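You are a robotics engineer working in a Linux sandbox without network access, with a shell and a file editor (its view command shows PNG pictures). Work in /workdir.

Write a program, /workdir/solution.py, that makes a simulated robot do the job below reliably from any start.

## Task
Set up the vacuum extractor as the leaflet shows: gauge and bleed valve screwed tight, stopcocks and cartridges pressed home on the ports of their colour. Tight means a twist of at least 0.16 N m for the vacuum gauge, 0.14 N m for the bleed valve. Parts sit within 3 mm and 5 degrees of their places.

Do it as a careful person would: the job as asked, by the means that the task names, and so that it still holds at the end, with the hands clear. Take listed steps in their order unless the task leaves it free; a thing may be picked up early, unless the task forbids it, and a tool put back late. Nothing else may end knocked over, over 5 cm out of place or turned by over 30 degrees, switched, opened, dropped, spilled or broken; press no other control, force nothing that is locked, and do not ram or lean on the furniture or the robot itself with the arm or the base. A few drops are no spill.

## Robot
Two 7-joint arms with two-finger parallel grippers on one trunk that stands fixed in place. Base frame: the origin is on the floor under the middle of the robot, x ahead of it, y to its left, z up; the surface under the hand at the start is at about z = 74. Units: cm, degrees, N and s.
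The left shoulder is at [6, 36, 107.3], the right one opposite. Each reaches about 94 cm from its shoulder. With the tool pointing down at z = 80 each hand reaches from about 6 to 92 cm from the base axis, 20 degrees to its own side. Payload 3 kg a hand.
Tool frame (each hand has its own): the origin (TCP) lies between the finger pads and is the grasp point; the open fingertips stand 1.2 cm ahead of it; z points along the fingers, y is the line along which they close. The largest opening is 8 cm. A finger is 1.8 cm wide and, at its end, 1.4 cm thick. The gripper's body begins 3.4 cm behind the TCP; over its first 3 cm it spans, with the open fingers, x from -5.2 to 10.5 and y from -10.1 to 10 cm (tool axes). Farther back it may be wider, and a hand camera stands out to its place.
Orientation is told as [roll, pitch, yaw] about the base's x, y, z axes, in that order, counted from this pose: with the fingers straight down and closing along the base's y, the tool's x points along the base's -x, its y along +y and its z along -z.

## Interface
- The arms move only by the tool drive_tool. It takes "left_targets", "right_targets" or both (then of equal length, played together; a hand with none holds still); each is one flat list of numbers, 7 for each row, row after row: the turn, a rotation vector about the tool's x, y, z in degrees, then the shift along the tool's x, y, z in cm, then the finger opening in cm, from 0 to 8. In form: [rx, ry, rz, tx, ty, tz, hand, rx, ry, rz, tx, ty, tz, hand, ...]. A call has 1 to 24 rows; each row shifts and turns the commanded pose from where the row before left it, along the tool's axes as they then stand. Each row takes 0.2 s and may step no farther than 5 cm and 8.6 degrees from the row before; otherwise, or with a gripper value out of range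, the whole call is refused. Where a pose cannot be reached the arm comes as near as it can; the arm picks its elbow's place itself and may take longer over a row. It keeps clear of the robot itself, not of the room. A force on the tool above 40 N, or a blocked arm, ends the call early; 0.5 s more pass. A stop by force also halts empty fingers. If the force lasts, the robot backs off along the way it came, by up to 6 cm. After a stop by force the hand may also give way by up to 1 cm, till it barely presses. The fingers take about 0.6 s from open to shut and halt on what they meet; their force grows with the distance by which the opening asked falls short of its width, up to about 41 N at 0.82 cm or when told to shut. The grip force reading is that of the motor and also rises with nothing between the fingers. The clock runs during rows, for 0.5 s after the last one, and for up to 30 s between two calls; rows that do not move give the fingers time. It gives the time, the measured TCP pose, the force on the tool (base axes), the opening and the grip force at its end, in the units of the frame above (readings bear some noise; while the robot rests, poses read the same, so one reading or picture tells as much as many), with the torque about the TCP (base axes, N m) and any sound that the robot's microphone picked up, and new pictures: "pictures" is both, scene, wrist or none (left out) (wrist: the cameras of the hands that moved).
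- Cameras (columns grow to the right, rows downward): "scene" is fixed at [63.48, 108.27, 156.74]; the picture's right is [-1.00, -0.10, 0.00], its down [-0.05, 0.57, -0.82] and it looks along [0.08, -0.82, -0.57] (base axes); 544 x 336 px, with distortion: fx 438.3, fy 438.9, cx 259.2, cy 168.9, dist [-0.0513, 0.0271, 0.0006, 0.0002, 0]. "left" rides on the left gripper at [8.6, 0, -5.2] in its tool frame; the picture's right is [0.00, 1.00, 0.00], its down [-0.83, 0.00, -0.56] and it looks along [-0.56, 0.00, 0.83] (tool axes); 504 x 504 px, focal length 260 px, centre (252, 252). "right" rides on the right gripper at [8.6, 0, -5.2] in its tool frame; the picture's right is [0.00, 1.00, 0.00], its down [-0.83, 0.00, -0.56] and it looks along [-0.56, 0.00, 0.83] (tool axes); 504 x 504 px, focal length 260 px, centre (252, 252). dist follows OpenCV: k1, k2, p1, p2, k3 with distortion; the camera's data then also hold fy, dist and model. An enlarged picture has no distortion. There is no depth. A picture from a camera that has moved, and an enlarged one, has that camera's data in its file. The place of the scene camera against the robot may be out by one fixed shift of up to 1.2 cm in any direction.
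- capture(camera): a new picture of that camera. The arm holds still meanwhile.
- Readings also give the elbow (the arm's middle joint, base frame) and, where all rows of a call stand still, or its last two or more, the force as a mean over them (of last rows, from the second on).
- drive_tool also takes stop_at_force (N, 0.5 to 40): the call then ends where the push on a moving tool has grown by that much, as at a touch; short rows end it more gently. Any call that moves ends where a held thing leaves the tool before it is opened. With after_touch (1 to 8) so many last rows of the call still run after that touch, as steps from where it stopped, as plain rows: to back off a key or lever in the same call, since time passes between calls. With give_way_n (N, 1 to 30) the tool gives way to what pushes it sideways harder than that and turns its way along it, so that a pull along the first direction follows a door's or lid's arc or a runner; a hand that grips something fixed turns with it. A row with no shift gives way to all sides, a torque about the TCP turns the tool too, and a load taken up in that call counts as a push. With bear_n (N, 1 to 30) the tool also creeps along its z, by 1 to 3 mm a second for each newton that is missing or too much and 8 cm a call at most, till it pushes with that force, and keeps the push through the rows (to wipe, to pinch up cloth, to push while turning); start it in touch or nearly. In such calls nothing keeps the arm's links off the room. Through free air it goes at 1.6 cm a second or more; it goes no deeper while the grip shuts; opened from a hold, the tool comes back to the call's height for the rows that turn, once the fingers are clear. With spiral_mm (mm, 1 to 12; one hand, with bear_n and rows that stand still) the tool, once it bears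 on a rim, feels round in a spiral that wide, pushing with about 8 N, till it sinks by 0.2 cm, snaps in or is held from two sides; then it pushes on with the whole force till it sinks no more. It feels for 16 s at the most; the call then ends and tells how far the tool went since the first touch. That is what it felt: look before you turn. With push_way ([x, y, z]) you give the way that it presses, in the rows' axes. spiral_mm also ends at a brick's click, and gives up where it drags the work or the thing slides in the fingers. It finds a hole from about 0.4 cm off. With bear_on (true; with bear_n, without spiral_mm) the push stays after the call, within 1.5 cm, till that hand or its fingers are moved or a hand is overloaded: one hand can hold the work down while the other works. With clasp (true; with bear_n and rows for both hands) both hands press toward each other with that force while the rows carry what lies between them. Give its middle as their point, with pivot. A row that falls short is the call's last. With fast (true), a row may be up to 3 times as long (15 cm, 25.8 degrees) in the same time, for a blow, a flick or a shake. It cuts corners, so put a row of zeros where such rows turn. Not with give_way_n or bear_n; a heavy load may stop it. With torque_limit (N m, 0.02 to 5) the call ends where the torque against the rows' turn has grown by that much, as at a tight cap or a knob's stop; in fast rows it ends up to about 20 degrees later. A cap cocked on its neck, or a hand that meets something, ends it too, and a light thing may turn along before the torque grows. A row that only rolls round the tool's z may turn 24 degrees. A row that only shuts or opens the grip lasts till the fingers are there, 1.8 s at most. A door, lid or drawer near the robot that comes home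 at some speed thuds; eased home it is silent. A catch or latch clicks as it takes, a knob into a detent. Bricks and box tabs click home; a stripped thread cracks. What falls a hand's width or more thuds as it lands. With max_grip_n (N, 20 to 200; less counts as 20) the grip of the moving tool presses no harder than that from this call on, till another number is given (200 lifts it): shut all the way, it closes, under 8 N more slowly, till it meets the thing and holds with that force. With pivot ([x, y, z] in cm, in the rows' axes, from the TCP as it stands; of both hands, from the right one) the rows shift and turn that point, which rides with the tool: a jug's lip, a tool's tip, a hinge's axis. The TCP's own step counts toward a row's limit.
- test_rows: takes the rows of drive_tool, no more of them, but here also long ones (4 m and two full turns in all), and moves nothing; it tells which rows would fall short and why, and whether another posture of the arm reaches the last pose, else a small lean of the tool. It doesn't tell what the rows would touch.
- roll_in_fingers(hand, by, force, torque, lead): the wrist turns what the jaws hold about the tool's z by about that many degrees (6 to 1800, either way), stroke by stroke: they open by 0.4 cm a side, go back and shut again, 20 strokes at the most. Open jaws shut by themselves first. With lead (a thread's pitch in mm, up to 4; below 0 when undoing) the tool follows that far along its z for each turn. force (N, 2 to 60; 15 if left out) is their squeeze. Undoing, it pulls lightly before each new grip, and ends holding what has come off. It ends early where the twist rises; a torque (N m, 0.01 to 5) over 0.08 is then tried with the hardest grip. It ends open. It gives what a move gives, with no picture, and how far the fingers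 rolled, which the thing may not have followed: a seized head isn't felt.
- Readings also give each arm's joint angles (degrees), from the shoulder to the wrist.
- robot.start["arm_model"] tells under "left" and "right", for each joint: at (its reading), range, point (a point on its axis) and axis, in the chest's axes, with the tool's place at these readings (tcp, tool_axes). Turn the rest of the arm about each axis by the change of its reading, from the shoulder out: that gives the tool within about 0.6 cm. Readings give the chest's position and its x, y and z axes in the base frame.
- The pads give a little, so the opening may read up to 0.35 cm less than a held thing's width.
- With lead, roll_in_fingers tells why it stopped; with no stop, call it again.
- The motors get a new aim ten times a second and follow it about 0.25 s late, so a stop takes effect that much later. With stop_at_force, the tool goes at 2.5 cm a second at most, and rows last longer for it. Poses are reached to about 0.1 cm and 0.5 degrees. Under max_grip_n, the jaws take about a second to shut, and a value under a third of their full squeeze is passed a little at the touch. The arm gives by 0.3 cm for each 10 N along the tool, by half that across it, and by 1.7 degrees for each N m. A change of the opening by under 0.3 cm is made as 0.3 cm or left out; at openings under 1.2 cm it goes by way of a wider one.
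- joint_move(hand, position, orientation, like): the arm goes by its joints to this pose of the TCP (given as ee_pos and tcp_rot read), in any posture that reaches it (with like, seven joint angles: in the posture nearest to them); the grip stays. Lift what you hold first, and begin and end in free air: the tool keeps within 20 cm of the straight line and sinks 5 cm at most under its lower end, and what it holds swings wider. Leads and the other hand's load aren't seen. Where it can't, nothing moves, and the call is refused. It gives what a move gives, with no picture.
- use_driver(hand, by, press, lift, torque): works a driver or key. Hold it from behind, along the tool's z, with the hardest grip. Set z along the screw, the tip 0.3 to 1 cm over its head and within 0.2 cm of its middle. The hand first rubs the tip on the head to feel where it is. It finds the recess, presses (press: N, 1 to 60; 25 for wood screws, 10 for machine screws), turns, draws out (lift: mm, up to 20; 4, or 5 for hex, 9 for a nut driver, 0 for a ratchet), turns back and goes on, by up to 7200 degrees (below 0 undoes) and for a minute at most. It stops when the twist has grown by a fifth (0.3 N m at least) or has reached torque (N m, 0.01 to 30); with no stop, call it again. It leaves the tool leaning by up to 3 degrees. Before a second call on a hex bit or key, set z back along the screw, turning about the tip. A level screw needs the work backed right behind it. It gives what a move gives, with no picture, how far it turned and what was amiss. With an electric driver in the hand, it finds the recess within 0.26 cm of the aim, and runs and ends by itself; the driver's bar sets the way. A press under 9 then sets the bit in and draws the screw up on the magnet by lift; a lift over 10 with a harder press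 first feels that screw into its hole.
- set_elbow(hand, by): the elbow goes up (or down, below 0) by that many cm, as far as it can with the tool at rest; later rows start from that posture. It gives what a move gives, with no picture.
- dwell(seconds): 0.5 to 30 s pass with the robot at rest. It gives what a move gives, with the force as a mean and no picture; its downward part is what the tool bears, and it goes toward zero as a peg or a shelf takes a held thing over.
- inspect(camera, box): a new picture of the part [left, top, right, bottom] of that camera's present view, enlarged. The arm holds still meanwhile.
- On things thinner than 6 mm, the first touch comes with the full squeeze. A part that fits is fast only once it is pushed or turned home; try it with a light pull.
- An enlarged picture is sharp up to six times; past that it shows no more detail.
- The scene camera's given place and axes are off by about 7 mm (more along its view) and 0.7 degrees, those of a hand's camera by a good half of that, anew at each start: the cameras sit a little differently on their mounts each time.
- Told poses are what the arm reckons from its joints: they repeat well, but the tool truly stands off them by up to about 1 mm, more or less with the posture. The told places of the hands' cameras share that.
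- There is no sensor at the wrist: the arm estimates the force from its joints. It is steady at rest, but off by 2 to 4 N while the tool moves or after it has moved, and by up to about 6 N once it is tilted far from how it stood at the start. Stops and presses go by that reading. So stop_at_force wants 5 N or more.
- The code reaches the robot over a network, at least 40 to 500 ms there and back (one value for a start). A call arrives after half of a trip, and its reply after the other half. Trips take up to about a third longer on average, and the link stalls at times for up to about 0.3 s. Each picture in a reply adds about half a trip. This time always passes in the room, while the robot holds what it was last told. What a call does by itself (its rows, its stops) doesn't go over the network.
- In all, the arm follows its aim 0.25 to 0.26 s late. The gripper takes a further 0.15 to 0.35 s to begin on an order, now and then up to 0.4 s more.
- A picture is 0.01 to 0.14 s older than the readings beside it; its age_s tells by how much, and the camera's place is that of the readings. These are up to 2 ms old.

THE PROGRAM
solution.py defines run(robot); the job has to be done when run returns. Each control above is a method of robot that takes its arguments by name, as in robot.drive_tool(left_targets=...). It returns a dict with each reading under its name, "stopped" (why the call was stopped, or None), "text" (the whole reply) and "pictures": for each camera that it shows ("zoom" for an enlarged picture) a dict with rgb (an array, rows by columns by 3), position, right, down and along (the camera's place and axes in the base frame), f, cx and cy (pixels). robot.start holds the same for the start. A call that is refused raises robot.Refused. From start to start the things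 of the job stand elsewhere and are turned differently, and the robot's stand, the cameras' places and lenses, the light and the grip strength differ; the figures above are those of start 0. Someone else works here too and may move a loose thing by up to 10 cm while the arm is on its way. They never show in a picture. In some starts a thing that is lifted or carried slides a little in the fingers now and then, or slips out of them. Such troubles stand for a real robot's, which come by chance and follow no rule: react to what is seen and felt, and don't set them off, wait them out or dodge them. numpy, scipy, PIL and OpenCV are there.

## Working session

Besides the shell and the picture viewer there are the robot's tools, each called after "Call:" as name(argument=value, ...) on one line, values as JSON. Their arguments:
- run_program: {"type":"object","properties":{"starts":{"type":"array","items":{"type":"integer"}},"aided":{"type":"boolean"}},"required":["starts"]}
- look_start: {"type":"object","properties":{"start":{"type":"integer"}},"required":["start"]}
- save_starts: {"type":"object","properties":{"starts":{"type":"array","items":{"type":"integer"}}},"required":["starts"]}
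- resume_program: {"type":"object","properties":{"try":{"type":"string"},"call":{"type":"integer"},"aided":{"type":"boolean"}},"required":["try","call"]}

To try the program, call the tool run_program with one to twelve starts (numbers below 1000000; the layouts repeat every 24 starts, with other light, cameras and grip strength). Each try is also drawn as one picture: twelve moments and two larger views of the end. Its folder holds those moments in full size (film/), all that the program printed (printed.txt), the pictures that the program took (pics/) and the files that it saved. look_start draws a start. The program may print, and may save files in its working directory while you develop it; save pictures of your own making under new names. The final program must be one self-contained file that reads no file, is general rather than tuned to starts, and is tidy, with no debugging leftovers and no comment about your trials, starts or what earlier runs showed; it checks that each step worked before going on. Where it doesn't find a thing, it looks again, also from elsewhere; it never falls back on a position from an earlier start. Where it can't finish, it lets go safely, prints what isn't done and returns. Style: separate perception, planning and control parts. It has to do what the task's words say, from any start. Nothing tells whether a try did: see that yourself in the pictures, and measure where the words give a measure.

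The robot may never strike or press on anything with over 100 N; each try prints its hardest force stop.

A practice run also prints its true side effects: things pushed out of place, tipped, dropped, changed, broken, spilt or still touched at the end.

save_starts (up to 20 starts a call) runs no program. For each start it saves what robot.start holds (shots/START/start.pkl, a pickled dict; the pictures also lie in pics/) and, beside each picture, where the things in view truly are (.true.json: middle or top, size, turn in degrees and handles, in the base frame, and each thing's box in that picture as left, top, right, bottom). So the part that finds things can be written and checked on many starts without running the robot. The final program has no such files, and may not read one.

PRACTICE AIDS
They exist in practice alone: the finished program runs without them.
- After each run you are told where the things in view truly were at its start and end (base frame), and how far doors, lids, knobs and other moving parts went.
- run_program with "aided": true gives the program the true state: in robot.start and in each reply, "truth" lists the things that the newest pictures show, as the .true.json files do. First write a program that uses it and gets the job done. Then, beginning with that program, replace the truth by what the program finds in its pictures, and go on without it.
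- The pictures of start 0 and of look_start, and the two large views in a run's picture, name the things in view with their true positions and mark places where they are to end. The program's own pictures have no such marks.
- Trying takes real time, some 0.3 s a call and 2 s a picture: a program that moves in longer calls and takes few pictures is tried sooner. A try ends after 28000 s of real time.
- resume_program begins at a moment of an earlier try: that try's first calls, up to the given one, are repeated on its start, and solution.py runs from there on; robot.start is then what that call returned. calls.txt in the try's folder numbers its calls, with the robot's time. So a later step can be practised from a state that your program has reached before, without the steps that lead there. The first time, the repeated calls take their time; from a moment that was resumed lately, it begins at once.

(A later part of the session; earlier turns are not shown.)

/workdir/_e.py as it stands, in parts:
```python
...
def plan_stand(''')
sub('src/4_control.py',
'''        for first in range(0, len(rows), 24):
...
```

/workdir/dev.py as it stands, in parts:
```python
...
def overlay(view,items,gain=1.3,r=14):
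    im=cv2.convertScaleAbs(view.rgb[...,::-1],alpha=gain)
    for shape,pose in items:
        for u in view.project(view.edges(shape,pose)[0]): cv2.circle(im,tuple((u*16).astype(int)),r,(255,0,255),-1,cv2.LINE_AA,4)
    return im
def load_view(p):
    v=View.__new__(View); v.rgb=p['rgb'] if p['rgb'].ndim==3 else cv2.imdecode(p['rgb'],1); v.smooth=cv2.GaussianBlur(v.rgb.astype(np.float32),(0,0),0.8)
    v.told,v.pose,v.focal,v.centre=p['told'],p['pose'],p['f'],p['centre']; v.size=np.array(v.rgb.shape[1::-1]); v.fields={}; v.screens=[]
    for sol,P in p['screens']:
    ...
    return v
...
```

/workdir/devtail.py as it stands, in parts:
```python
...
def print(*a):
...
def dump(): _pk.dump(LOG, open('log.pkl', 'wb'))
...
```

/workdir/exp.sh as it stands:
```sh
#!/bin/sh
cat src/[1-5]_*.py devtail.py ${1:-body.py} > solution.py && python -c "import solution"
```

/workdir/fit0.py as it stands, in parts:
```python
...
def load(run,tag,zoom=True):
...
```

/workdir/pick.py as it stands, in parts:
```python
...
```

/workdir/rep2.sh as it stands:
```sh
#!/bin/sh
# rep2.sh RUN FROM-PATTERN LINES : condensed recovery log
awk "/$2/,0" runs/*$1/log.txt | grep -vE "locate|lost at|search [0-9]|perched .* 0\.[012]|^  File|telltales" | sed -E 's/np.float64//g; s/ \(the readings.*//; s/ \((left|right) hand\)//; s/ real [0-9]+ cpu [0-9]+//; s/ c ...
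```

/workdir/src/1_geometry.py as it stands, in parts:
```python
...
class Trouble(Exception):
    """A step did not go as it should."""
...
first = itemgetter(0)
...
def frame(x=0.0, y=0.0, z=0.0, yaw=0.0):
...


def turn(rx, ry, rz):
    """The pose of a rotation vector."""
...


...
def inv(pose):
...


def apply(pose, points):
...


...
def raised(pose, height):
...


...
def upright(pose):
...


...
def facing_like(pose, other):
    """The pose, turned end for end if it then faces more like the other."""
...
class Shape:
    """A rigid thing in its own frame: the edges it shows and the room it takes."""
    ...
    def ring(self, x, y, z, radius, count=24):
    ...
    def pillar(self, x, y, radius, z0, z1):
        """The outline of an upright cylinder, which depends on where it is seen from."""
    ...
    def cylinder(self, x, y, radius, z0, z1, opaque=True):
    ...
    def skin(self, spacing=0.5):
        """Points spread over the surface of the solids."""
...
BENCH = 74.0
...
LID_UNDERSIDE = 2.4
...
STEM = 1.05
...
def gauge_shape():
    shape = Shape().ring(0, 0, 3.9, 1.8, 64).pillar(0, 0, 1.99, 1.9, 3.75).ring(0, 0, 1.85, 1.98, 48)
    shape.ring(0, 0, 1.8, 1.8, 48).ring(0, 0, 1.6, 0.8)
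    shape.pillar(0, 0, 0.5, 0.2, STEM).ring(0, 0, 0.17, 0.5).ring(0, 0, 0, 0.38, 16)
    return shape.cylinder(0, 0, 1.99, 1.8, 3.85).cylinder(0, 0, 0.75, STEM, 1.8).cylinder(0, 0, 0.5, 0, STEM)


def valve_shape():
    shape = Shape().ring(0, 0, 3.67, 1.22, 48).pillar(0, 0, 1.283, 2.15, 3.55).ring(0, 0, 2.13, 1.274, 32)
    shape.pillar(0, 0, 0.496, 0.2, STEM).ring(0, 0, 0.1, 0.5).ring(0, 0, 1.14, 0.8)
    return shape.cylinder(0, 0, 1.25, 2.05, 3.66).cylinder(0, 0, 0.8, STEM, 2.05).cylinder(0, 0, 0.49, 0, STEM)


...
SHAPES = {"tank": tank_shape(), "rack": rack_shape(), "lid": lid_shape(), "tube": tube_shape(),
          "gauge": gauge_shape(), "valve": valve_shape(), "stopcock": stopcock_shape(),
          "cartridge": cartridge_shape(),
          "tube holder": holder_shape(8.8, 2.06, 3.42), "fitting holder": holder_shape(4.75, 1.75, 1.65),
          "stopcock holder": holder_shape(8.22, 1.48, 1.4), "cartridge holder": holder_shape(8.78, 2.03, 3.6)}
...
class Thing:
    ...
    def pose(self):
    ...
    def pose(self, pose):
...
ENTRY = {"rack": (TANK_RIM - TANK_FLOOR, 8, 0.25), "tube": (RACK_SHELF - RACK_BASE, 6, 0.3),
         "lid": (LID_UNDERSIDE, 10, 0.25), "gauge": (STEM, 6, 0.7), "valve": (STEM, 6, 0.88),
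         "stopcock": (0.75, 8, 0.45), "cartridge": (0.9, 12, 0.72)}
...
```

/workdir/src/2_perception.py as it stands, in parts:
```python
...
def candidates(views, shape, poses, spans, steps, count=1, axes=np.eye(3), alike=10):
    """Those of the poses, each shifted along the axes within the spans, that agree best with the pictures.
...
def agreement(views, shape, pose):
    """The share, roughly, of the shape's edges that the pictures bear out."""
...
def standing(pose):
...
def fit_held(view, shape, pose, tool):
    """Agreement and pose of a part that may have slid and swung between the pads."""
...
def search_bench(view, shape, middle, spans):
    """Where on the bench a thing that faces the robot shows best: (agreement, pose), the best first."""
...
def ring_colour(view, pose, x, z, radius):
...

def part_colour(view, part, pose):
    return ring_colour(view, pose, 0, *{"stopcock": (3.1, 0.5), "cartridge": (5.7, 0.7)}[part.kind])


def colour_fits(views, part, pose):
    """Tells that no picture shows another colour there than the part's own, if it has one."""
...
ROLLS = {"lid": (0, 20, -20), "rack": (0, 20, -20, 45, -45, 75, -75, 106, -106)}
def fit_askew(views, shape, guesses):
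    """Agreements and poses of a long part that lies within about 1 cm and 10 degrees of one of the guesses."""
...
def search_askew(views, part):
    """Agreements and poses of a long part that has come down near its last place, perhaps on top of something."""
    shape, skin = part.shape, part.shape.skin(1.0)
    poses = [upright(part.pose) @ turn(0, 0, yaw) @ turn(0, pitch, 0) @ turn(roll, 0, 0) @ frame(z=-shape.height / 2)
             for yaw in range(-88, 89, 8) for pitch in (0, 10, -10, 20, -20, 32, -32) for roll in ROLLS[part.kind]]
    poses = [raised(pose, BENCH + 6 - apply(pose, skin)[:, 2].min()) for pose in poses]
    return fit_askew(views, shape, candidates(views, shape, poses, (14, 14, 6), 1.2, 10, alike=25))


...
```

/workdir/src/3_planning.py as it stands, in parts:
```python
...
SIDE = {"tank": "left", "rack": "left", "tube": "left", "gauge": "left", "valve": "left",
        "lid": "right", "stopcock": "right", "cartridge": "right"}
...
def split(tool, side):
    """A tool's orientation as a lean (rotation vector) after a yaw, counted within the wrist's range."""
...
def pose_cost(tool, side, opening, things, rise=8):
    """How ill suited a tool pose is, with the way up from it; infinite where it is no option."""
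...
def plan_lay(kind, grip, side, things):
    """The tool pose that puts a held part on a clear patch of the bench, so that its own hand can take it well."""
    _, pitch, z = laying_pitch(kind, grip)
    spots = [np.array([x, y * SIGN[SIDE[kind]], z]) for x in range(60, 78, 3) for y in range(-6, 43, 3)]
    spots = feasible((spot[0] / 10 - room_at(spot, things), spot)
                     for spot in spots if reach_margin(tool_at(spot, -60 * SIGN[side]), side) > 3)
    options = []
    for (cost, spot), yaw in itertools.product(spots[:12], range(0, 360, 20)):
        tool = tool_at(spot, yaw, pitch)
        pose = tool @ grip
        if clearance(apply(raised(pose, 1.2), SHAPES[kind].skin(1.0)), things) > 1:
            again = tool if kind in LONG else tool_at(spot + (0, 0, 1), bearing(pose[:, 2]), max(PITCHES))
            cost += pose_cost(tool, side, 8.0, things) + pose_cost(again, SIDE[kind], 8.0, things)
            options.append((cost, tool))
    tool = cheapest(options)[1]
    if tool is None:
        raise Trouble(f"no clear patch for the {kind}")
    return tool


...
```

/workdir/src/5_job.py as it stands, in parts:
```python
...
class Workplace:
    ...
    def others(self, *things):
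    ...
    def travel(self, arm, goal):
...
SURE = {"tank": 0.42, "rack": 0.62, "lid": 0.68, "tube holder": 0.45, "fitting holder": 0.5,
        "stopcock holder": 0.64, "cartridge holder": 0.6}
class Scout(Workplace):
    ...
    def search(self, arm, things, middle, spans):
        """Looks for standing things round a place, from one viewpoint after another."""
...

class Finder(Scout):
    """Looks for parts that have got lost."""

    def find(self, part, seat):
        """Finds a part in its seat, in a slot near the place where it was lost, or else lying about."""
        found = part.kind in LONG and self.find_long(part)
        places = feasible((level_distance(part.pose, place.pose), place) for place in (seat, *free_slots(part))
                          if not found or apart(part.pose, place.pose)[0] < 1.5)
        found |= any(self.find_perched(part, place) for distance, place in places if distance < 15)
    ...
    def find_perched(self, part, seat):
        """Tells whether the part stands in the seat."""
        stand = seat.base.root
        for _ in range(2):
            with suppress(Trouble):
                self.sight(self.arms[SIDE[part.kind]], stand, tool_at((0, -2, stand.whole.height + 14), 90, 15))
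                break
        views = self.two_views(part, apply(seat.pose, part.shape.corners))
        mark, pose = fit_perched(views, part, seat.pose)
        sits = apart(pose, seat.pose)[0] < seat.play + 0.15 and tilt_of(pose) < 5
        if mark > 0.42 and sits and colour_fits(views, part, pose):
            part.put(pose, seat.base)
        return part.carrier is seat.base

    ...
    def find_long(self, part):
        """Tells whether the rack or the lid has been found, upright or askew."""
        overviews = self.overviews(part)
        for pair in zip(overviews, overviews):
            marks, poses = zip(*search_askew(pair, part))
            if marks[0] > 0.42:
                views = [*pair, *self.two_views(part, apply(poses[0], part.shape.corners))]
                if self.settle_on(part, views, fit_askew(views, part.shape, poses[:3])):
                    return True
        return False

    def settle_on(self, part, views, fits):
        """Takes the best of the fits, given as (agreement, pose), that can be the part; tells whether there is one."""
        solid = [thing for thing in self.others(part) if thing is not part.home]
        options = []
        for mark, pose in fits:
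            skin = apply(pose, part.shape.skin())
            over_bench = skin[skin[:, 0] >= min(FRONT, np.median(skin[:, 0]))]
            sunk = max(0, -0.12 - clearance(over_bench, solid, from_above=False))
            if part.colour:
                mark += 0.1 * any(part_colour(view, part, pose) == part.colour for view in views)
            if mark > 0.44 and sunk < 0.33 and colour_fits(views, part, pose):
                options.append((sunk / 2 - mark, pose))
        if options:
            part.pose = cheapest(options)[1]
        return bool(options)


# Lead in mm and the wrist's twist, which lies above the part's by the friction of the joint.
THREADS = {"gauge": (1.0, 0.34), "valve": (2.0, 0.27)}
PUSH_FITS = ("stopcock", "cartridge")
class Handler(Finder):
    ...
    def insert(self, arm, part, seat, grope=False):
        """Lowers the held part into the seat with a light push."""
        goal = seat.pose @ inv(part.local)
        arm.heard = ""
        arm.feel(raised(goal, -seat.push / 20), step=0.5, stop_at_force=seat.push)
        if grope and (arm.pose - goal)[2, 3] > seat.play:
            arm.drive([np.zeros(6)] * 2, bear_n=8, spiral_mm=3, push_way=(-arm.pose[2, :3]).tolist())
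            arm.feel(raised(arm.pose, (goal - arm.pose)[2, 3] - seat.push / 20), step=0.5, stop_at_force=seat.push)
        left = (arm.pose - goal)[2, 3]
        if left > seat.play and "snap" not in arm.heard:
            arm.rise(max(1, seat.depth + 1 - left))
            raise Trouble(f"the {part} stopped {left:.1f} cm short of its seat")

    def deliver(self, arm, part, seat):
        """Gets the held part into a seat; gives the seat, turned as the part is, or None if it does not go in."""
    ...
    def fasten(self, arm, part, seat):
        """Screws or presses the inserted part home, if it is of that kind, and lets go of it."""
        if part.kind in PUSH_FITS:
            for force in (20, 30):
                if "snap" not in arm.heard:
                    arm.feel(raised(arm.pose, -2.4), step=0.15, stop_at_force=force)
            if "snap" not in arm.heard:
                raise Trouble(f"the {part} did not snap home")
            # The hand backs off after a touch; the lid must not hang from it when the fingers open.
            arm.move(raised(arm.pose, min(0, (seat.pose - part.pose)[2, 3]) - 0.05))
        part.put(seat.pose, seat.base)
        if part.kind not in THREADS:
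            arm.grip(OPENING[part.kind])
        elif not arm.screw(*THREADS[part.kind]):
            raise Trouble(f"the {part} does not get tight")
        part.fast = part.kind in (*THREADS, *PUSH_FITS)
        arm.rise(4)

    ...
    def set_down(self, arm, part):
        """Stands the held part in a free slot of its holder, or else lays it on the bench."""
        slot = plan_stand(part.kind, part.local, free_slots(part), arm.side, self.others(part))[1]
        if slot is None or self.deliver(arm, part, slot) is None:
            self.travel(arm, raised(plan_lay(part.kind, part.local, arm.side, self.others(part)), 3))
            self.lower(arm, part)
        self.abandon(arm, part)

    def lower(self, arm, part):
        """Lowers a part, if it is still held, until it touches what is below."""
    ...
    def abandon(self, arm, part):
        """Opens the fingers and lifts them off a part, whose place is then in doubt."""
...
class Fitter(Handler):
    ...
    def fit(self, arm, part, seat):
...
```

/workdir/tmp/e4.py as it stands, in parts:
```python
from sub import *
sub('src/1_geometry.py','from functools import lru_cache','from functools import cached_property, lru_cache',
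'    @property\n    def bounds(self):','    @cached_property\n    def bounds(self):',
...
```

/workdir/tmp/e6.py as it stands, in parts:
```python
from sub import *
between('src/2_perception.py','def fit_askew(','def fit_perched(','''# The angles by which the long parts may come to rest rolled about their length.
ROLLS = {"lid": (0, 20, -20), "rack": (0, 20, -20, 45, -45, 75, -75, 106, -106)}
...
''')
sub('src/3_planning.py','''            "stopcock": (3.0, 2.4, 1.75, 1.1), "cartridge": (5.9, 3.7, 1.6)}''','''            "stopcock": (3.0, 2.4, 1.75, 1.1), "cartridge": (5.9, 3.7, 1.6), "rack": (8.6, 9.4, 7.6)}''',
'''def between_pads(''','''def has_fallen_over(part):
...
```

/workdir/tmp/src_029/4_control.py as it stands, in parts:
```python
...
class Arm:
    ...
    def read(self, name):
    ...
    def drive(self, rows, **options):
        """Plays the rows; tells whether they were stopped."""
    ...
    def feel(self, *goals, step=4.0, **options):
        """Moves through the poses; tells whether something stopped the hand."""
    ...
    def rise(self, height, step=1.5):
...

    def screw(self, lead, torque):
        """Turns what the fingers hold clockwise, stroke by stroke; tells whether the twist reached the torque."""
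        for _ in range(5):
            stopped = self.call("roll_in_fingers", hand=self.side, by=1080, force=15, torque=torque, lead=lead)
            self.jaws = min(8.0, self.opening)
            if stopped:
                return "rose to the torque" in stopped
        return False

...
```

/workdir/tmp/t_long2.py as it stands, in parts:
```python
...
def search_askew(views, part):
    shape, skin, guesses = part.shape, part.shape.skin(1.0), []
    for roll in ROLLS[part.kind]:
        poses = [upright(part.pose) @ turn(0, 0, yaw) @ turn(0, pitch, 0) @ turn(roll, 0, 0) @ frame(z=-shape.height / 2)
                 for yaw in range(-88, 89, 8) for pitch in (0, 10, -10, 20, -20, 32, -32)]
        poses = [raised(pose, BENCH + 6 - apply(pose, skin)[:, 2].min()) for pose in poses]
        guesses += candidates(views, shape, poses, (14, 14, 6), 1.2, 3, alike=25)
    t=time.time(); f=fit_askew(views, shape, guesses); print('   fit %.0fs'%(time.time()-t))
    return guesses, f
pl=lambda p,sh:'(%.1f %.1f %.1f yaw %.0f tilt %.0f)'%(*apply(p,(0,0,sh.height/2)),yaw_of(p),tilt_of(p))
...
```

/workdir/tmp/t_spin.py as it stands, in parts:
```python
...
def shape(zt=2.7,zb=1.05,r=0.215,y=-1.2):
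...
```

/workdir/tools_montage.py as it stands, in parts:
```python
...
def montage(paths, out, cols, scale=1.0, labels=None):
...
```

View /workdir/tmp/m.png

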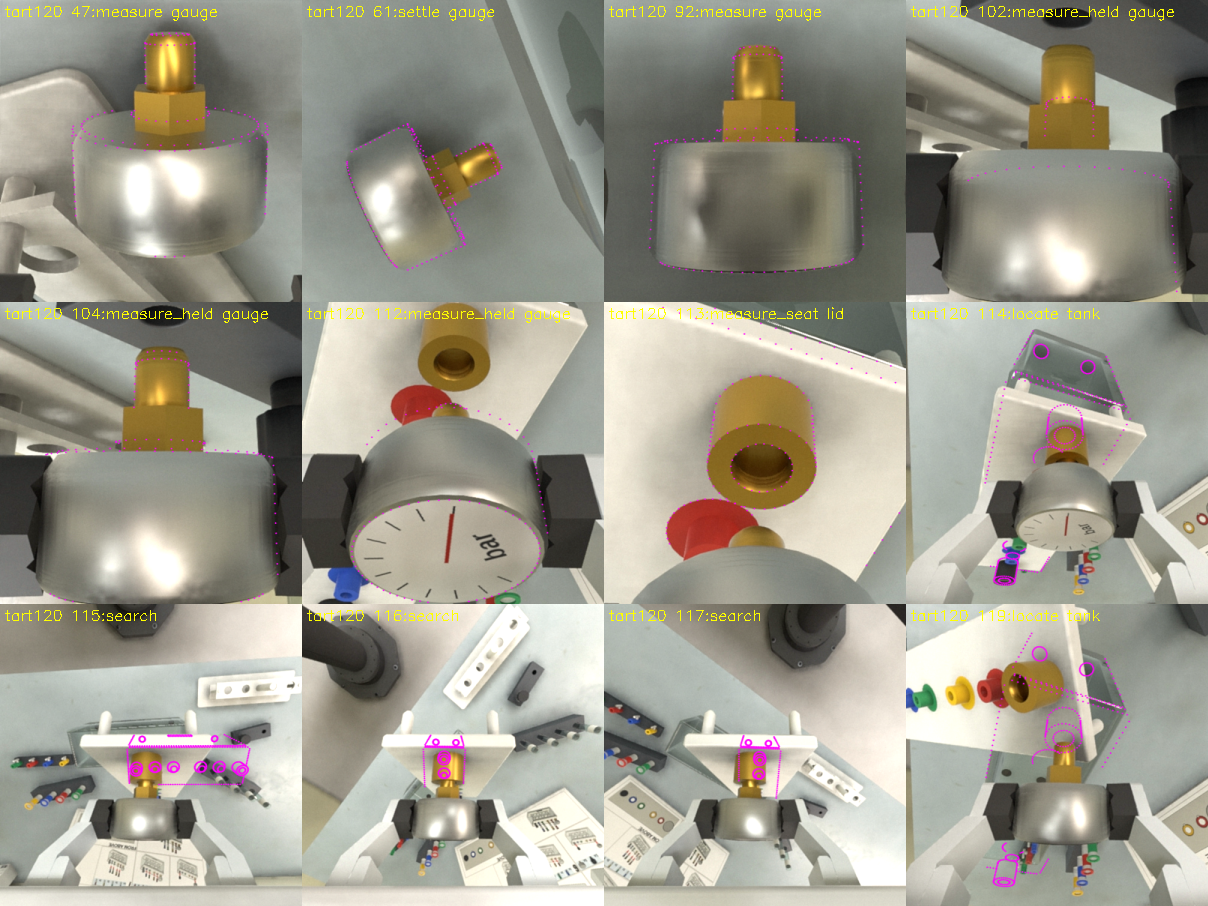

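```bash
cd /workdir && python - <<'EOF'
import glob,re,collections
d=collections.defaultdict(list)
for f in sorted(glob.glob('runs/0[23]*/log.txt')):
    kind=None;last=None
    for l in open(f):
        m=re.search(r'measure_held (?:\w+ )?(\w+) [\d.]+ \(',l)
        if m: kind=m[1]
        m=re.search(r'stop_at_force.* F \[(.*?)\]',l)
        if m: last=float(m[1].split(',')[2])
        m=re.search(r'inserted ([\w ]+) \((\S+) (\S+) (\S+) ',l)
        if m and kind: d[kind,m[1]].append((float(m[4]),last))
for k in sorted(d):
    v=sorted(x for x,_ in d[k]); n=len(v)
    print(k,n,'q',[v[int(q*(n-1))] for q in (0,.1,.5,.9)],'top',v[-7:])
for k in (('gauge','lid'),('valve','lid')): print(k,sorted(d[k]))
EOF
```

```text
('cartridge', 'cartridge holder') 2 q [0.01, 0.01, 0.01, 0.01] top [0.01, 0.06]
('cartridge', 'lid') 47 q [-0.04, -0.02, 0.29, 0.35] top [0.35, 0.35, 0.35, 0.36, 0.37, 0.44, 0.55]
('gauge', 'fitting holder') 4 q [0.02, 0.02, 0.06, 2.0] top [0.02, 0.06, 2.0, 2.06]
('gauge', 'lid') 18 q [0.39, 0.4, 0.44, 0.69] top [0.44, 0.44, 0.55, 0.68, 0.69, 1.96, 2.09]
('lid', 'tank') 26 q [-0.12, -0.05, -0.01, 0.04] top [0.02, 0.03, 0.03, 0.04, 0.04, 0.06, 0.06]
('rack', 'tank') 17 q [-0.02, -0.02, -0.0, 0.03] top [0.02, 0.02, 0.02, 0.03, 0.03, 0.04, 0.06]
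('stopcock', 'lid') 59 q [0.05, 0.07, 0.12, 0.16] top [0.16, 0.16, 0.17, 0.17, 0.18, 0.2, 0.2]
('stopcock', 'stopcock holder') 20 q [-0.04, 0.05, 0.08, 0.09] top [0.08, 0.08, 0.08, 0.09, 0.09, 0.09, 0.09]
('tube', 'rack') 56 q [-0.08, -0.01, 0.04, 0.07] top [0.07, 0.08, 0.09, 0.09, 0.09, 0.09, 0.1]
('tube', 'tube holder') 8 q [-0.1, -0.1, 3.83, 3.88] top [-0.09, 0.04, 3.83, 3.84, 3.86, 3.88, 4.31]
('valve', 'fitting holder') 6 q [-0.1, -0.1, 0.02, 0.06] top [-0.1, -0.01, 0.02, 0.03, 0.06, 2.07]
('valve', 'lid') 16 q [0.25, 0.27, 0.29, 0.31] top [0.3, 0.3, 0.31, 0.31, 0.31, 0.32, 0.82]
('gauge', 'lid') [(0.39, 1.0), (0.4, -0.2), (0.42, 0.7), (0.42, 0.9), (0.43, -0.1), (0.43, 0.7), (0.43, 1.2), (0.44, -1.6), (0.44, -1.3), (0.44, -0.1), (0.44, 0.7), (0.44, 0.9), (0.44, 1.3), (0.55, -2.5), (0.68, -3.7), (0.69, -2.4), (1.96, -0.7), (2.09, -2.9)]
('valve', 'lid') [(0.25, 1.1), (0.27, -0.7), (0.27, 0.0), (0.27, 1.1), (0.27, 1.2), (0.28, 2.1), (0.29, -0.3), (0.29, 0.8), (0.29, 1.0), (0.3, 0.2), (0.3, 0.8), (0.31, -1.1), (0.31, -1.1), (0.31, 1.5), (0.32, 1.7), (0.82, -0.8)]
```

```bash
cd /workdir && awk '/== tank/,/== lid/' runs/031_start125/log.txt | sed -E 's/np.float64//g; s/ change .*rot/ rot/' | cut -c1-170 | head -16; cat > tmp/t_g.py <<'EOF'
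from dev import *
items=[]
for f in sorted(glob.glob('runs/0[23]*/log.pkl')):
    try: L=pickle.load(open(f,'rb'))
    except Exception: continue
    for i,p in enumerate(L):
        if p['tag'] in('measure gauge','measure_held gauge','measure_seated gauge','measure valve','measure_held valve','measure_seated valve') and 'screens' in p and p['poses']:
            v=load_view(p); P=p['poses'][0]; e=apply(inv(P),v.eye)-(0,0,2)
            items.append((f[5:17],i,p['tag'],round(np.degrees(np.arcsin(e[2]/np.linalg.norm(e)))),p))
pickle.dump(items,open('tmp/gv.pkl','wb'))
for k in ('gauge','valve'): print(k,[(a[4:],i,el) for a,i,t,el,p in items if k in t and not 25<el<60], len([1 for x in items if k in x[2]]))
EOF
OMP_NUM_THREADS=1 python -c "exec(open('tmp/t_g.py').read())"
```

```text
== tank call 28 t 71 real 101 cpu 20
  [8] locate tank 0.72 (75.76 5.03 74.01 | yaw -62.25 tilt 0.04) rot [ 0.03  0.01 -0.19] 
    grasp tank o 0.0 call 33
the fingers did not close on the tank as they should
  [9] search 0.54 (82.42 5.05 73.95 | yaw -69.22 tilt 0.04) next 0.20
  [10] locate tank 0.74 (82.38 5.08 73.99 | yaw -69.17 tilt 0.03) rot [0.01 0.03 0.06] 
    grasp tank o 0.59 call 42
  [11] locate tank 0.82 (66.04 3.95 74.00 | yaw -110.04 tilt 0.05) rot [ 0.05  0.   -0.04] 
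== tank call 49 t 115 real 151 cpu 31
== lid call 49 t 115 real 155 cpu 33
gauge [('start120', 47, -14), ('start120', 58, 69), ('start120', 59, 79), ('start120', 92, 1), ('start120', 96, 1), ('start120', 100, 1), ('start120', 101, 10), ('start120', 102, 9), ('start120', 103, 9), ('start120', 104, 2), ('start120', 130, 22), ('start120', 132, 6), ('start120', 134, 5), ('start128', 35, 60), ('start129', 31, -29), ('start129', 32, -38)] 119
valve [('start120', 162, -26), ('start120', 163, -6), ('start126', 41, 22), ('start126', 46, -2), ('start126', 47, 7), ('start126', 48, 2), ('start128', 64, -1), ('start128', 65, 0), ('start128', 66, -3), ('start128', 68, -3)] 118
```

```bash
cd /workdir && python pick.py 3 0.85 1 031_start120:92,104,47 031_start126:46,47 031_start128:65
```

```text
(no output)
```

View /workdir/tmp/m.png

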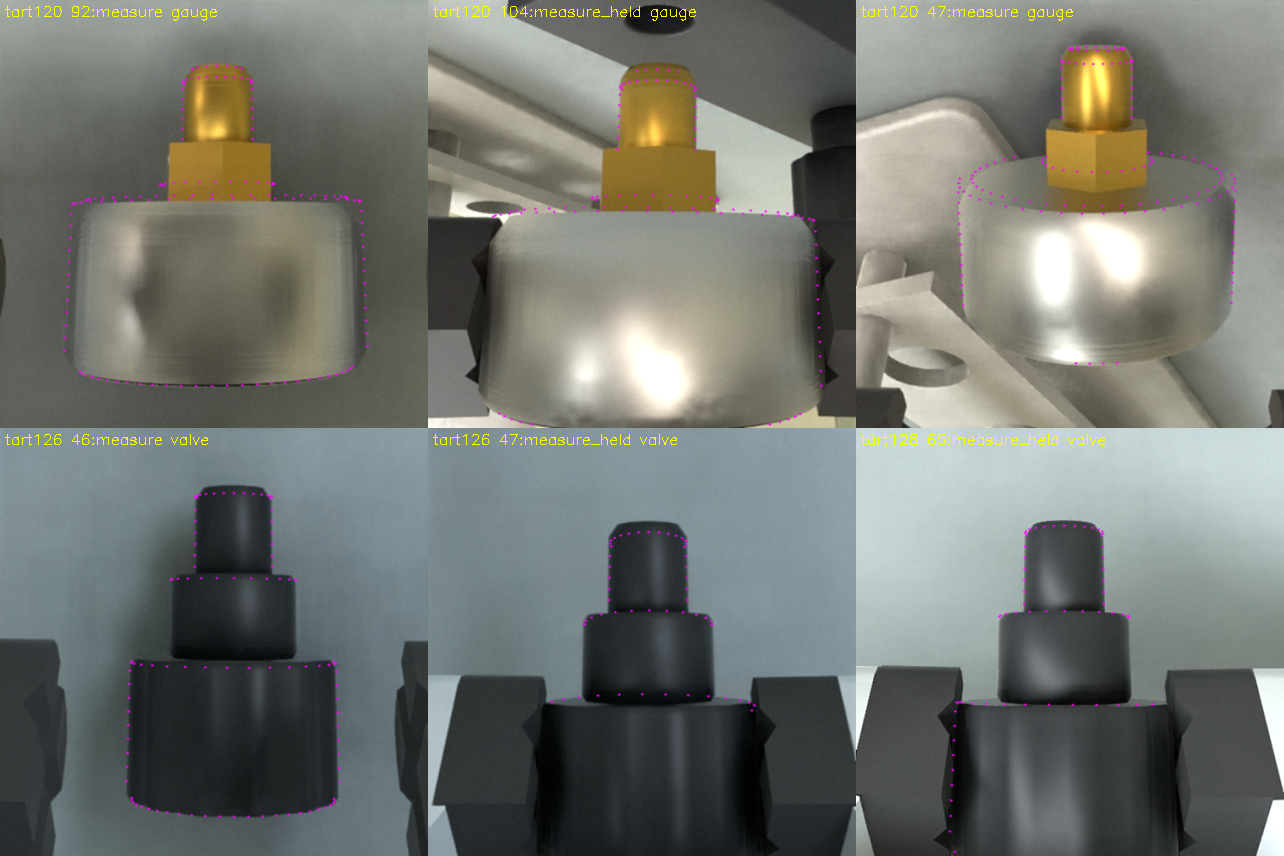

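```bash
cd /workdir && cat > tmp/t_g2.py <<'EOF'
from dev import *
import sys
items=pickle.load(open('tmp/gv.pkl','rb')); kind=sys.argv[1]
def gauge(p):
    s=Shape().ring(0,0,3.9,1.8,64).pillar(0,0,p[0],p[1],3.65).ring(0,0,p[2],p[3],40).ring(0,0,p[4],p[5],40)
    s.ring(0,0,p[6],p[7]).pillar(0,0,p[8],0.2,STEM).ring(0,0,p[9],p[10]).ring(0,0,p[11],p[12],16).ring(0,0,p[13],p[14],40)
    return s.cylinder(0,0,1.95,1.95,3.75).cylinder(0,0,1.8,1.88,3.88).cylinder(0,0,.72,STEM,1.88).cylinder(0,0,.48,0.1,STEM)
def valve(p):
    s=Shape().ring(0,0,3.67,1.22,48).pillar(0,0,1.283,2.15,3.55).ring(0,0,p[0],p[1],32).pillar(0,0,p[2],1.15,2.0)
    s.pillar(0,0,.496,0.2,STEM).ring(0,0,p[3],p[4]).ring(0,0,p[5],p[6]).ring(0,0,p[7],p[8],16)
    return s.cylinder(0,0,1.25,2.05,3.66).cylinder(0,0,.78,STEM,2.05).cylinder(0,0,.48,0.1,STEM)
mk,p={'gauge':(gauge,[1.99,2.1,2.0,1.96,1.88,1.8,1.07,.78,.5,.17,.5,0,.38,3.8,1.94]),'valve':(valve,[2.13,1.274,.8,.1,.5,1.12,.79,0,.4])}[kind]
p=np.array(p); old=SHAPES[kind]
it=[x for x in items if kind in x[2]]; bad={('031_start120',i) for i in (102,103,130,132,134,162,163)}
side=[x for x in it if not 25<x[3]<60 and (x[0],x[1]) not in bad]; norm=[x for x in it if 25<x[3]<60][::4]
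D=[(load_view(x[4]),x[4]['poses'][0],w,x) for g,w in ((side,1/len(side)),(norm,1/len(norm))) for x in g]
T=(.3,.08,.3,1,1,1)
def refit(s,P0): return [fit([v],s,P,(.15,.15,.15,1,1,1),.1) for (v,_,_,_),P in zip(D,P0)]
def score(s,Ps): return sum(w*agreement([v],s,P) for (v,_,w,_),P in zip(D,Ps))
P0=[d[1] for d in D]; Po=refit(old,P0); Ps=refit(mk(p),P0)
for step in (.04,.02,.01):
    best=score(mk(p),Ps)
    for k in range(len(p)):
        for sg in (1,-1):
            while True:
                q=p.copy(); q[k]+=sg*step; sc=score(mk(q),Ps)
                if sc>best+2e-4 and abs(q[k]-p[k])<.3: p,best=q,sc
                else: break
    Ps=refit(mk(p),Ps); print(p.round(3).tolist(),round(best,3),flush=True)
n=len(side)
for name,sl in (('side',slice(0,n)),('norm',slice(n,None))):
    print(name,'old',np.round([agreement([d[0]],old,P) for d,P in zip(D[sl],Po[sl])],2)[:16]); print(name,'new',np.round([agreement([d[0]],mk(p),P) for d,P in zip(D[sl],Ps[sl])],2)[:16])
dd=np.array([(inv(d[3][4]['tool'])[:3,:3]@(a-b)[:3,3]) for d,a,b in zip(D[n:],Ps[n:],Po[n:]) if 'held' in d[3][2]]); print('shift held',dd.mean(0).round(3),dd.std(0).round(3))
EOF
(OMP_NUM_THREADS=1 python -c "exec(open('tmp/t_g2.py').read())" gauge > tmp/o0.txt 2>&1 &
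OMP_NUM_THREADS=1 python -c "exec(open('tmp/t_g2.py').read())" valve > tmp/o1.txt 2>&1; wait); cat tmp/o0.txt tmp/o1.txt
```

```text
[1.99, 2.22, 2.08, 1.96, 1.88, 1.8, 1.07, 0.66, 0.5, 0.09, 0.5, 0.0, 0.38, 3.8, 1.9] 1.277
[1.99, 2.24, 2.06, 1.96, 1.88, 1.78, 1.07, 0.68, 0.5, 0.09, 0.5, 0.0, 0.4, 3.86, 1.9] 1.37
[1.99, 2.24, 2.06, 1.95, 1.88, 1.78, 1.07, 0.68, 0.49, 0.09, 0.49, -0.01, 0.39, 3.87, 1.89] 1.398
side old [0.29 0.74 0.95 0.28 0.26 0.29 0.35 0.37 0.74 0.42 0.48]
side new [0.46 0.79 0.89 0.46 0.45 0.47 0.29 0.42 0.85 0.49 0.6 ]
norm old [0.71 0.63 0.61 0.78 0.79 0.66 0.59 0.78 0.74 0.69 0.76 0.79 0.74 0.6
 0.76 0.78]
norm new [0.82 0.78 0.79 0.88 0.89 0.88 0.78 0.9  0.86 0.82 0.91 0.87 0.88 0.79
 0.91 0.89]
shift held [0.003 0.002 0.   ] [0.033 0.004 0.008]
[2.13, 1.274, 0.8, 0.1, 0.46, 1.12, 0.71, 0.0, 0.4] 1.131
[2.13, 1.254, 0.78, 0.1, 0.46, 1.12, 0.71, 0.0, 0.38] 1.171
[2.13, 1.244, 0.78, 0.1, 0.46, 1.12, 0.71, -0.01, 0.37] 1.2
side old [0.61 0.45 0.47 0.52 0.4  0.47 0.6  0.63]
side new [0.63 0.59 0.62 0.65 0.52 0.62 0.69 0.68]
norm old [0.46 0.66 0.46 0.45 0.58 0.59 0.47 0.59 0.51 0.48 0.5  0.53 0.5  0.51
 0.63 0.55]
norm new [0.52 0.63 0.46 0.49 0.62 0.64 0.48 0.63 0.58 0.54 0.51 0.54 0.59 0.49
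 0.65 0.55]
shift held [ 0.08   0.    -0.028] [0.011 0.005 0.009]
```

```bash
cd /workdir && cat > tmp/t_g3.py <<'EOF'
from dev import *
items=pickle.load(open('tmp/gv.pkl','rb'))
def valve(r1=1.245,r2=.46,r3=.71,tip=True,neck=True):
    s=Shape().ring(0,0,3.67,1.22,48).pillar(0,0,1.283,2.15,3.55).ring(0,0,2.13,r1,32)
    if neck: s.pillar(0,0,.78,1.15,2.0)
    s.pillar(0,0,.496,0.2,STEM).ring(0,0,.1,r2).ring(0,0,1.12,r3)
    if tip: s.ring(0,0,0,.38,16)
    return s.cylinder(0,0,1.22,2.05,3.66).cylinder(0,0,.72,STEM,2.05).cylinder(0,0,.46,0.1,STEM)
it=[x for x in items if x[2]=='measure_held valve' and 25<x[3]<60]
for name,s in (('old',SHAPES['valve']),('new',valve()),('mid',valve(1.26,.48,.76))):
    R=[]
    for x in it:
        p=x[4]; v=load_view(p); m,P=fit_held(v,s,p['before'],p['tool']); T=inv(p['tool'])
        R.append([m,*((T@P)[:3,3]-(T@p['before'])[:3,3]),*(apply(T@P,(0,0,3.25))-apply(T@p['before'],(0,0,3.25)))])
    R=np.array(R); print(name,len(R),np.median(R,0).round(3),(1.48*np.median(abs(R-np.median(R,0)),0)).round(3))
ims=[]
for x in it[:2]:
    p=x[4]; v=load_view(p)
    for s in (SHAPES['valve'],valve()): ims.append(overlay(v,[(s,fit_held(v,s,p['before'],p['tool'])[1])],1.8,12))
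montage(ims,'tmp/m.png',2,1.1,['old','new']*2)
EOF
OMP_NUM_THREADS=1 python -c "exec(open('tmp/t_g3.py').read())"
```

```text
old 36 [ 0.592  0.001  0.012 -0.001 -0.021  0.02  -0.001] [0.047 0.03  0.069 0.031 0.04  0.083 0.029]
new 36 [ 0.574  0.101  0.014 -0.044  0.071  0.019 -0.039] [0.056 0.035 0.067 0.032 0.042 0.086 0.034]
mid 36 [ 0.594  0.067  0.014 -0.029  0.038  0.018 -0.024] [0.052 0.034 0.068 0.029 0.033 0.092 0.033]
```

View /workdir/tmp/m.png

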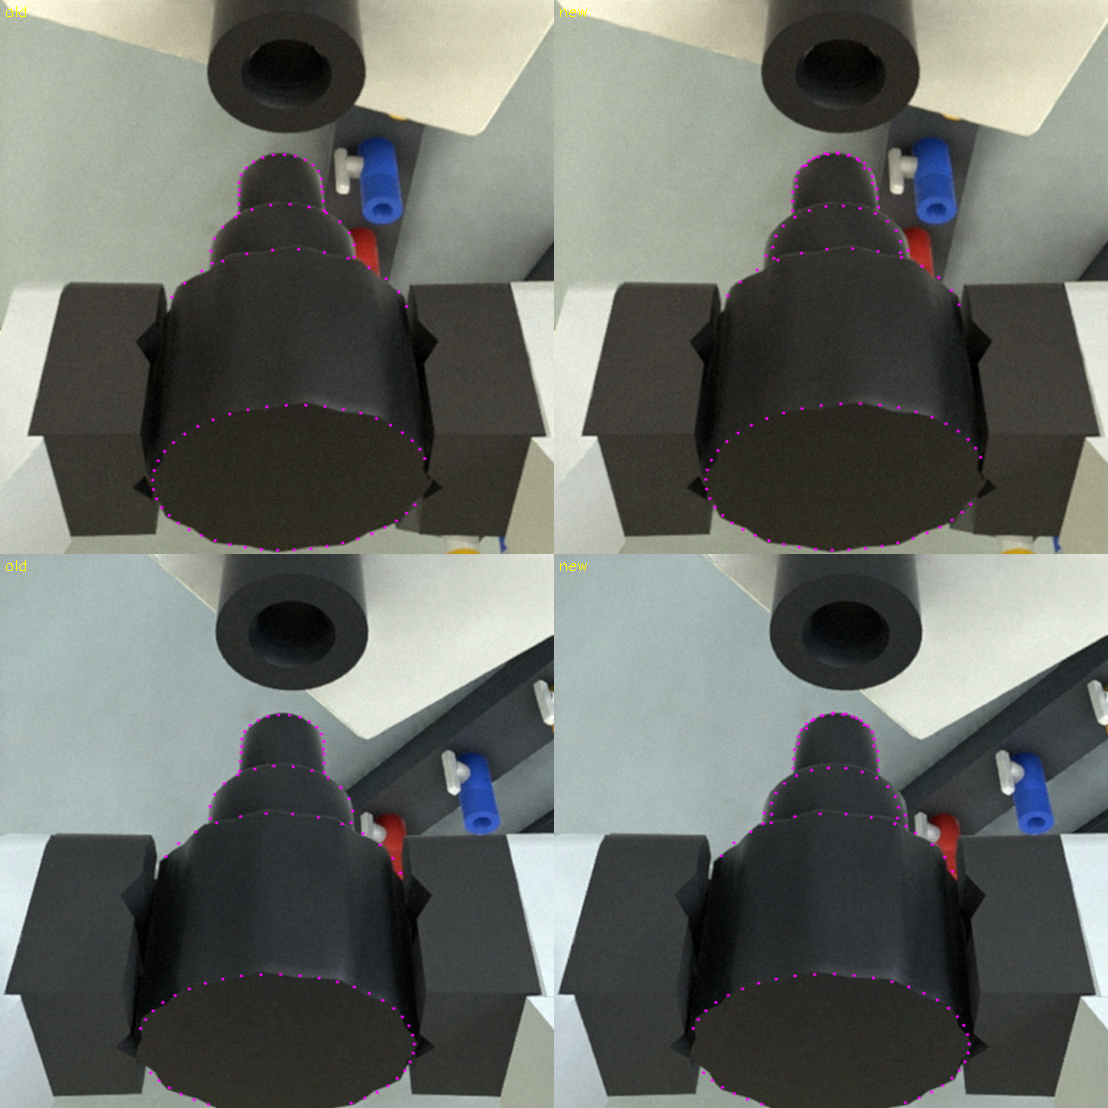

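```bash
cd /workdir && python - <<'EOF'
def sub(path, a, b):
    s=open(path).read(); assert s.count(a)==1,(path,a,s.count(a)); open(path,'w').write(s.replace(a,b))
G,P,L,C,J=['src/%s.py'%n for n in ('1_geometry','2_perception','3_planning','4_control','5_job')]
sub(G,'''    shape = Shape().ring(0, 0, 3.9, 1.8, 64).pillar(0, 0, 1.99, 1.9, 3.75).ring(0, 0, 1.85, 1.98, 48)
    shape.ring(0, 0, 1.8, 1.8, 48).ring(0, 0, 1.6, 0.8)
    shape.pillar(0, 0, 0.5, 0.2, STEM).ring(0, 0, 0.17, 0.5).ring(0, 0, 0, 0.38, 16)
    return shape.cylinder(0, 0, 1.99, 1.8, 3.85).cylinder(0, 0, 0.75, STEM, 1.8).cylinder(0, 0, 0.5, 0, STEM)
''','''    shape = Shape().ring(0, 0, 3.9, 1.8, 64).ring(0, 0, 3.87, 1.89, 40).pillar(0, 0, 1.99, 2.24, 3.65)
    shape.ring(0, 0, 2.06, 1.95, 40).ring(0, 0, 1.88, 1.78, 40).ring(0, 0, 1.07, 0.68)
    shape.pillar(0, 0, 0.49, 0.2, STEM).ring(0, 0, 0.09, 0.49).ring(0, 0, 0, 0.39, 16)
    shape.cylinder(0, 0, 1.96, 1.95, 3.75).cylinder(0, 0, 1.8, 1.88, 3.88)
    return shape.cylinder(0, 0, 0.7, STEM, 1.88).cylinder(0, 0, 0.48, 0, STEM)
''')
sub(G,'''.ring(0, 0, 0.1, 0.5).ring(0, 0, 1.14, 0.8)
''','''.ring(0, 0, 0.1, 0.5).ring(0, 0, 1.14, 0.8).pillar(0, 0, 0.79, 1.2, 2.0)
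''')
sub(G,'''"lid": (LID_UNDERSIDE, 10, 0.25), "gauge": (STEM, 6, 0.7), "valve": (STEM, 6, 0.88),''','''"lid": (LID_UNDERSIDE, 10, 0.25), "gauge": (STEM, 6, 0.8), "valve": (STEM, 6, 0.7),''')
sub(P,'''    shape, skin = part.shape, part.shape.skin(1.0)
    poses = [upright(part.pose) @ turn(0, 0, yaw) @ turn(0, pitch, 0) @ turn(roll, 0, 0) @ frame(z=-shape.height / 2)
             for yaw in range(-88, 89, 8) for pitch in (0, 10, -10, 20, -20, 32, -32) for roll in ROLLS[part.kind]]
    poses = [raised(pose, BENCH + 6 - apply(pose, skin)[:, 2].min()) for pose in poses]
    return fit_askew(views, shape, candidates(views, shape, poses, (14, 14, 6), 1.2, 10, alike=25))
''','''    shape, skin, guesses = part.shape, part.shape.skin(1.0), []
    for roll in ROLLS[part.kind]:
        poses = [upright(part.pose) @ turn(0, 0, yaw) @ turn(0, pitch, 0) @ turn(roll, 0, 0) @ frame(z=-shape.height / 2)
                 for yaw in range(-88, 89, 8) for pitch in (0, 10, -10, 20, -20, 32, -32)]
        poses = [raised(pose, BENCH + 6 - apply(pose, skin)[:, 2].min()) for pose in poses]
        guesses += candidates(views, shape, poses, (14, 14, 6), 1.2, 3, alike=25)
    return fit_askew(views, shape, guesses)
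''')
sub(P,'''def part_colour(view, part, pose):
    return ring_colour(view, pose, 0, *{"stopcock": (3.1, 0.5), "cartridge": (5.7, 0.7)}[part.kind])
''','''# The height and the radius of the ring on which a part shows its colour; the gauge's stem is of yellow brass.
COLOURED = {"stopcock": (3.1, 0.5), "cartridge": (5.7, 0.7), "gauge": (0.9, 0.4)}


def part_colour(view, part, pose):
    return ring_colour(view, pose, 0, *COLOURED[part.kind])
''')
sub(J,'''        if mark > 0.42 and sits and colour_fits''','''        if mark > 0.3 and sits and colour_fits''')
sub(J,'''            marks, poses = zip(*search_askew(pair, part))
            if marks[0] > 0.42:
''','''            mark, pose = search_bench(pair[0], part.shape, part.pose[:2, 3], (18, 18))[0]
            if mark > SURE[part.kind]:
                part.pose = standing(facing_like(pose, part.pose))
                return True
            marks, poses = zip(*search_askew(pair, part))
            if marks[0] > 0.55:
''')
sub(J,'''            if part.colour:
                mark += 0.1 * any(part_colour(view, part, pose) == part.colour for view in views)
            if mark > 0.44 and sunk < 0.33 and colour_fits(views, part, pose):
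''','''            if part.kind in COLOURED:
                mark += 0.1 * any(part_colour(view, part, pose) == (part.colour or "yellow") for view in views)
            if mark > LIKELY.get(part.kind, 0.44) and sunk < 0.33 and colour_fits(views, part, pose):
''')
sub(J,'''class Finder(Scout):''','''# The agreement from which several pictures are enough to tell how a part lies, where that is more than usual.
LIKELY = {"rack": 0.62, "lid": 0.6, "gauge": 0.52}


class Finder(Scout):''')
sub(J,'''        arm.feel(raised(goal, -seat.push / 20), step=0.5, stop_at_force=seat.push)
        if grope and (arm.pose - goal)[2, 3] > seat.play:
            arm.drive([np.zeros(6)] * 2, bear_n=8, spiral_mm=3, push_way=(-arm.pose[2, :3]).tolist())
            arm.feel(raised(arm.pose, (goal - arm.pose)[2, 3] - seat.push / 20), step=0.5, stop_at_force=seat.push)
        left = (arm.pose - goal)[2, 3]
        if left > seat.play and "snap" not in arm.heard:
            arm.rise(max(1, seat.depth + 1 - left))
            raise Trouble(f"the {part} stopped {left:.1f} cm short of its seat")
''','''        left = self.push_in(arm, seat, goal)
        if grope and left > seat.play:
            arm.drive([np.zeros(6)] * 2, bear_n=8, spiral_mm=3, push_way=(-arm.pose[2, :3]).tolist())
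            left = self.push_in(arm, seat, raised(arm.pose, (goal - arm.pose)[2, 3]))
        if left > seat.play and "snap" not in arm.heard:
            arm.rise(max(1, seat.depth + 1 - left))
            raise Trouble(f"the {part} stopped {left:.1f} cm short of its seat")

    def push_in(self, arm, seat, goal):
        """Moves the hand down toward the goal until it touches; gives the way that is left."""
        arm.feel(raised(goal, -seat.push / 20), step=0.5, stop_at_force=seat.push)
        if (arm.pose - goal)[2, 3] > seat.play - 0.2:
            # The hand backs off after a touch, and a thread that has taken would lift the lid with it.
            arm.feel(raised(goal, seat.play - 0.35), step=0.2, stop_at_force=seat.push + 6)
        return (arm.pose - goal)[2, 3]
''')
sub(J,'''# Lead in mm and the wrist's twist, which lies above the part's by the friction of the joint.
THREADS = {"gauge": (1.0, 0.34), "valve": (2.0, 0.27)}''','''# The wrist's twist for each thread, which lies above the part's by the friction of the joint.
THREADS = {"gauge": 0.34, "valve": 0.27}''')
sub(J,'arm.screw(*THREADS[part.kind])','arm.screw(THREADS[part.kind])')
sub(C,'def screw(self, lead, torque):','def screw(self, torque):')
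sub(C,'torque=torque, lead=lead)','torque=torque, lead=1.0)')
sub(J,'''        if slot is None or self.deliver(arm, part, slot) is None:
            self.travel(arm, raised(plan_lay(part.kind, part.local, arm.side, self.others(part)), 3))
            self.lower(arm, part)
        self.abandon(arm, part)
''','''        if slot is None or self.deliver(arm, part, slot) is None:
            self.travel(arm, raised(plan_lay(part.kind, part.local, arm.side, self.others(part)), 3))
            self.lower(arm, part)
        self.abandon(arm, part)
''')
EOF
sed -i 's/^for name,s in .*/for name,s in (("cur",SHAPES["valve"]),):/' tmp/t_g3.py; sed -i '/^ims=/,$d' tmp/t_g3.py; OMP_NUM_THREADS=1 python -c "exec(open('tmp/t_g3.py').read())"; sed -i 's/measure_held valve/measure_held gauge/; s/SHAPES\["valve"\]/SHAPES["gauge"]/' tmp/t_g3.py;  OMP_NUM_THREADS=1 python -c "exec(open('tmp/t_g3.py').read())"; ./rep2.sh 031_start129 "== find gauge" 12 200; ./rep2.sh 031_start127 "== find rack" 24 200
```

```text
cur 36 [ 0.587  0.007  0.012 -0.002 -0.014  0.02  -0.002] [0.056 0.035 0.07  0.033 0.042 0.084 0.03 ]
cur 33 [ 0.838  0.019 -0.01   0.005  0.011 -0.01   0.002] [0.057 0.031 0.066 0.038 0.025 0.053 0.034]
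== find gauge call 98 t 267
  [29] settle gauge True (67.78 21.46 76.01 | dir 2 tilt 89.8) [(0.46, 90, (0.02)), (0.44, 90, (-0.02)), (0.43, 93, (-0.13))]
  FOUND gauge on None mid [69.7 21.5 76. ] (67.78 21.46 76.01 | dir 2 tilt 89.8) truth 
  rescue left lean [-3. 15.  0. 12.] hold [-0.05  0.09  3.43] axis in tool [-0.95 -0.18 -0.26] 5.0 cpu 5
  [31] measure gauge 0.41 (67.84 21.42 76.01 | yaw -13.31 tilt 89.79) rot [ 0.02 -0.05 -0.11] 
    grasp gauge o 4.05 call 119
  [32] measure_held gauge 0.48 (67.79 21.38 80.03 | yaw 67.52 tilt 89.55) rot [-0.95 -0.43 -0.31] 
no clear patch for the gauge
no clear patch for the gauge
no clear patch for the gauge
no clear patch for the gauge
no clear patch for the gauge
== find rack call 56 t 128
  [13] askew [(0.83, [77.1, 21.7, 77.9], -49, 86), (0.8, [76.9, 21.6, 78.5], -50, 95)]
  [15] settle rack True (73.70 18.54 77.39 | dir 41 tilt 91.6) [(0.92, 92, (-0.12)), (0.92, 92, (-0.12)), (0.84, 93, (-0.0))]
  FOUND rack on None mid [77.5 21.8 77.3] (73.70 18.54 77.39 | dir 41 tilt 91.6) truth 
  rescue left lean [  16.  -22.    0. -144.] hold [-0.77 -0.44  9.85] axis in tool [ 0.87 -0.08  0.48] 3.75 cpu 8
  [19] measure rack 0.69 (73.63 18.41 77.41 | yaw -49.12 tilt 91.69) rot [-0.05  0.04  0.24] 
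    drive {'stop_at_force': 7}  call 70 t 203.3 [80.62, 25.49, 79.47] [-0.1, 26.9, -143.6] F [1.1, -0.3, 2.1] Tz 0.04 o 3.81 0.1 row 2: touch 
the fingers met the rack too early
== find rack call 71 t 205
  [20] askew [(0.91, [77.5, 21.8, 77.4], -49, 93), (0.91, [77.5, 21.8, 77.4], -49, 93)]
  [22] settle rack True (73.69 18.51 77.52 | dir 41 tilt 92.2) [(0.84, 92, (0.03)), (0.84, 92, (0.03)), (0.84, 92, (0.03))]
  FOUND rack on None mid [77.5 21.8 77.3] (73.69 18.51 77.52 | dir 41 tilt 92.2) truth 
  rescue left lean [  16.  -22.    0. -144.] hold [-1.76 -0.45  9.93] axis in tool [ 0.87 -0.08  0.49] 5.75 cpu 9
  [26] measure rack 0.68 (73.66 18.49 77.50 | yaw -49.27 tilt 91.94) rot [ 0.21 -0.   -0.02] 
    grasp rack o 0.0 call 87
the fingers did not close on the rack as they should
== find rack call 89 t 293
  [27] askew [(0.84, [77.3, 20.0, 76.1], -31, 107), (0.72, [76.8, 19.8, 77.5], -31, 109)]
  [29] settle rack True (74.83 15.88 77.40 | dir 59 tilt 106.3) [(0.85, 106, (-0.05)), (0.85, 106, (-0.05)), (0.81, 109, (-0.56))]
  FOUND rack on None mid [77.3 20.  76. ] (74.83 15.88 77.40 | dir 59 tilt 106.3) truth 
the rack lies where no hand can take it
== find rack call 100 t 362
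  [33] askew [(0.81, [77.3, 20.0, 76.0], -31, 107), (0.75, [76.5, 19.9, 77.7], -33, 104)]
  [35] settle rack True (74.84 15.89 77.39 | dir 59 tilt 106.3) [(0.85, 106, (-0.07)), (0.77, 103, (-0.73)), (0.71, 107, (-0.91))]
```

```bash
cd /workdir && python - <<'EOF'
def sub(path, a, b):
    s=open(path).read(); assert s.count(a)==1,(path,a,s.count(a)); open(path,'w').write(s.replace(a,b))
sub('src/3_planning.py','''            cost += pose_cost(tool, side, 8.0, things) + pose_cost(again, SIDE[kind], 8.0, things)
''','''            cost += pose_cost(tool, side, 8.0, things) + min(30, pose_cost(again, SIDE[kind], 8.0, things))
''')
EOF
./exp.sh && cat rep.sh
```

```text
#!/bin/sh
# non-routine lines of each log
for d in runs/$1*; do echo "#### $d"; grep -vE '^  \[[0-9]+\] (locate|measure|search)|^    (drive|roll_|grasp|inserted)|^  calib|^== [^f]' $d/log.txt | cut -c1-${2:-210} | head -${3:-14}; done
```

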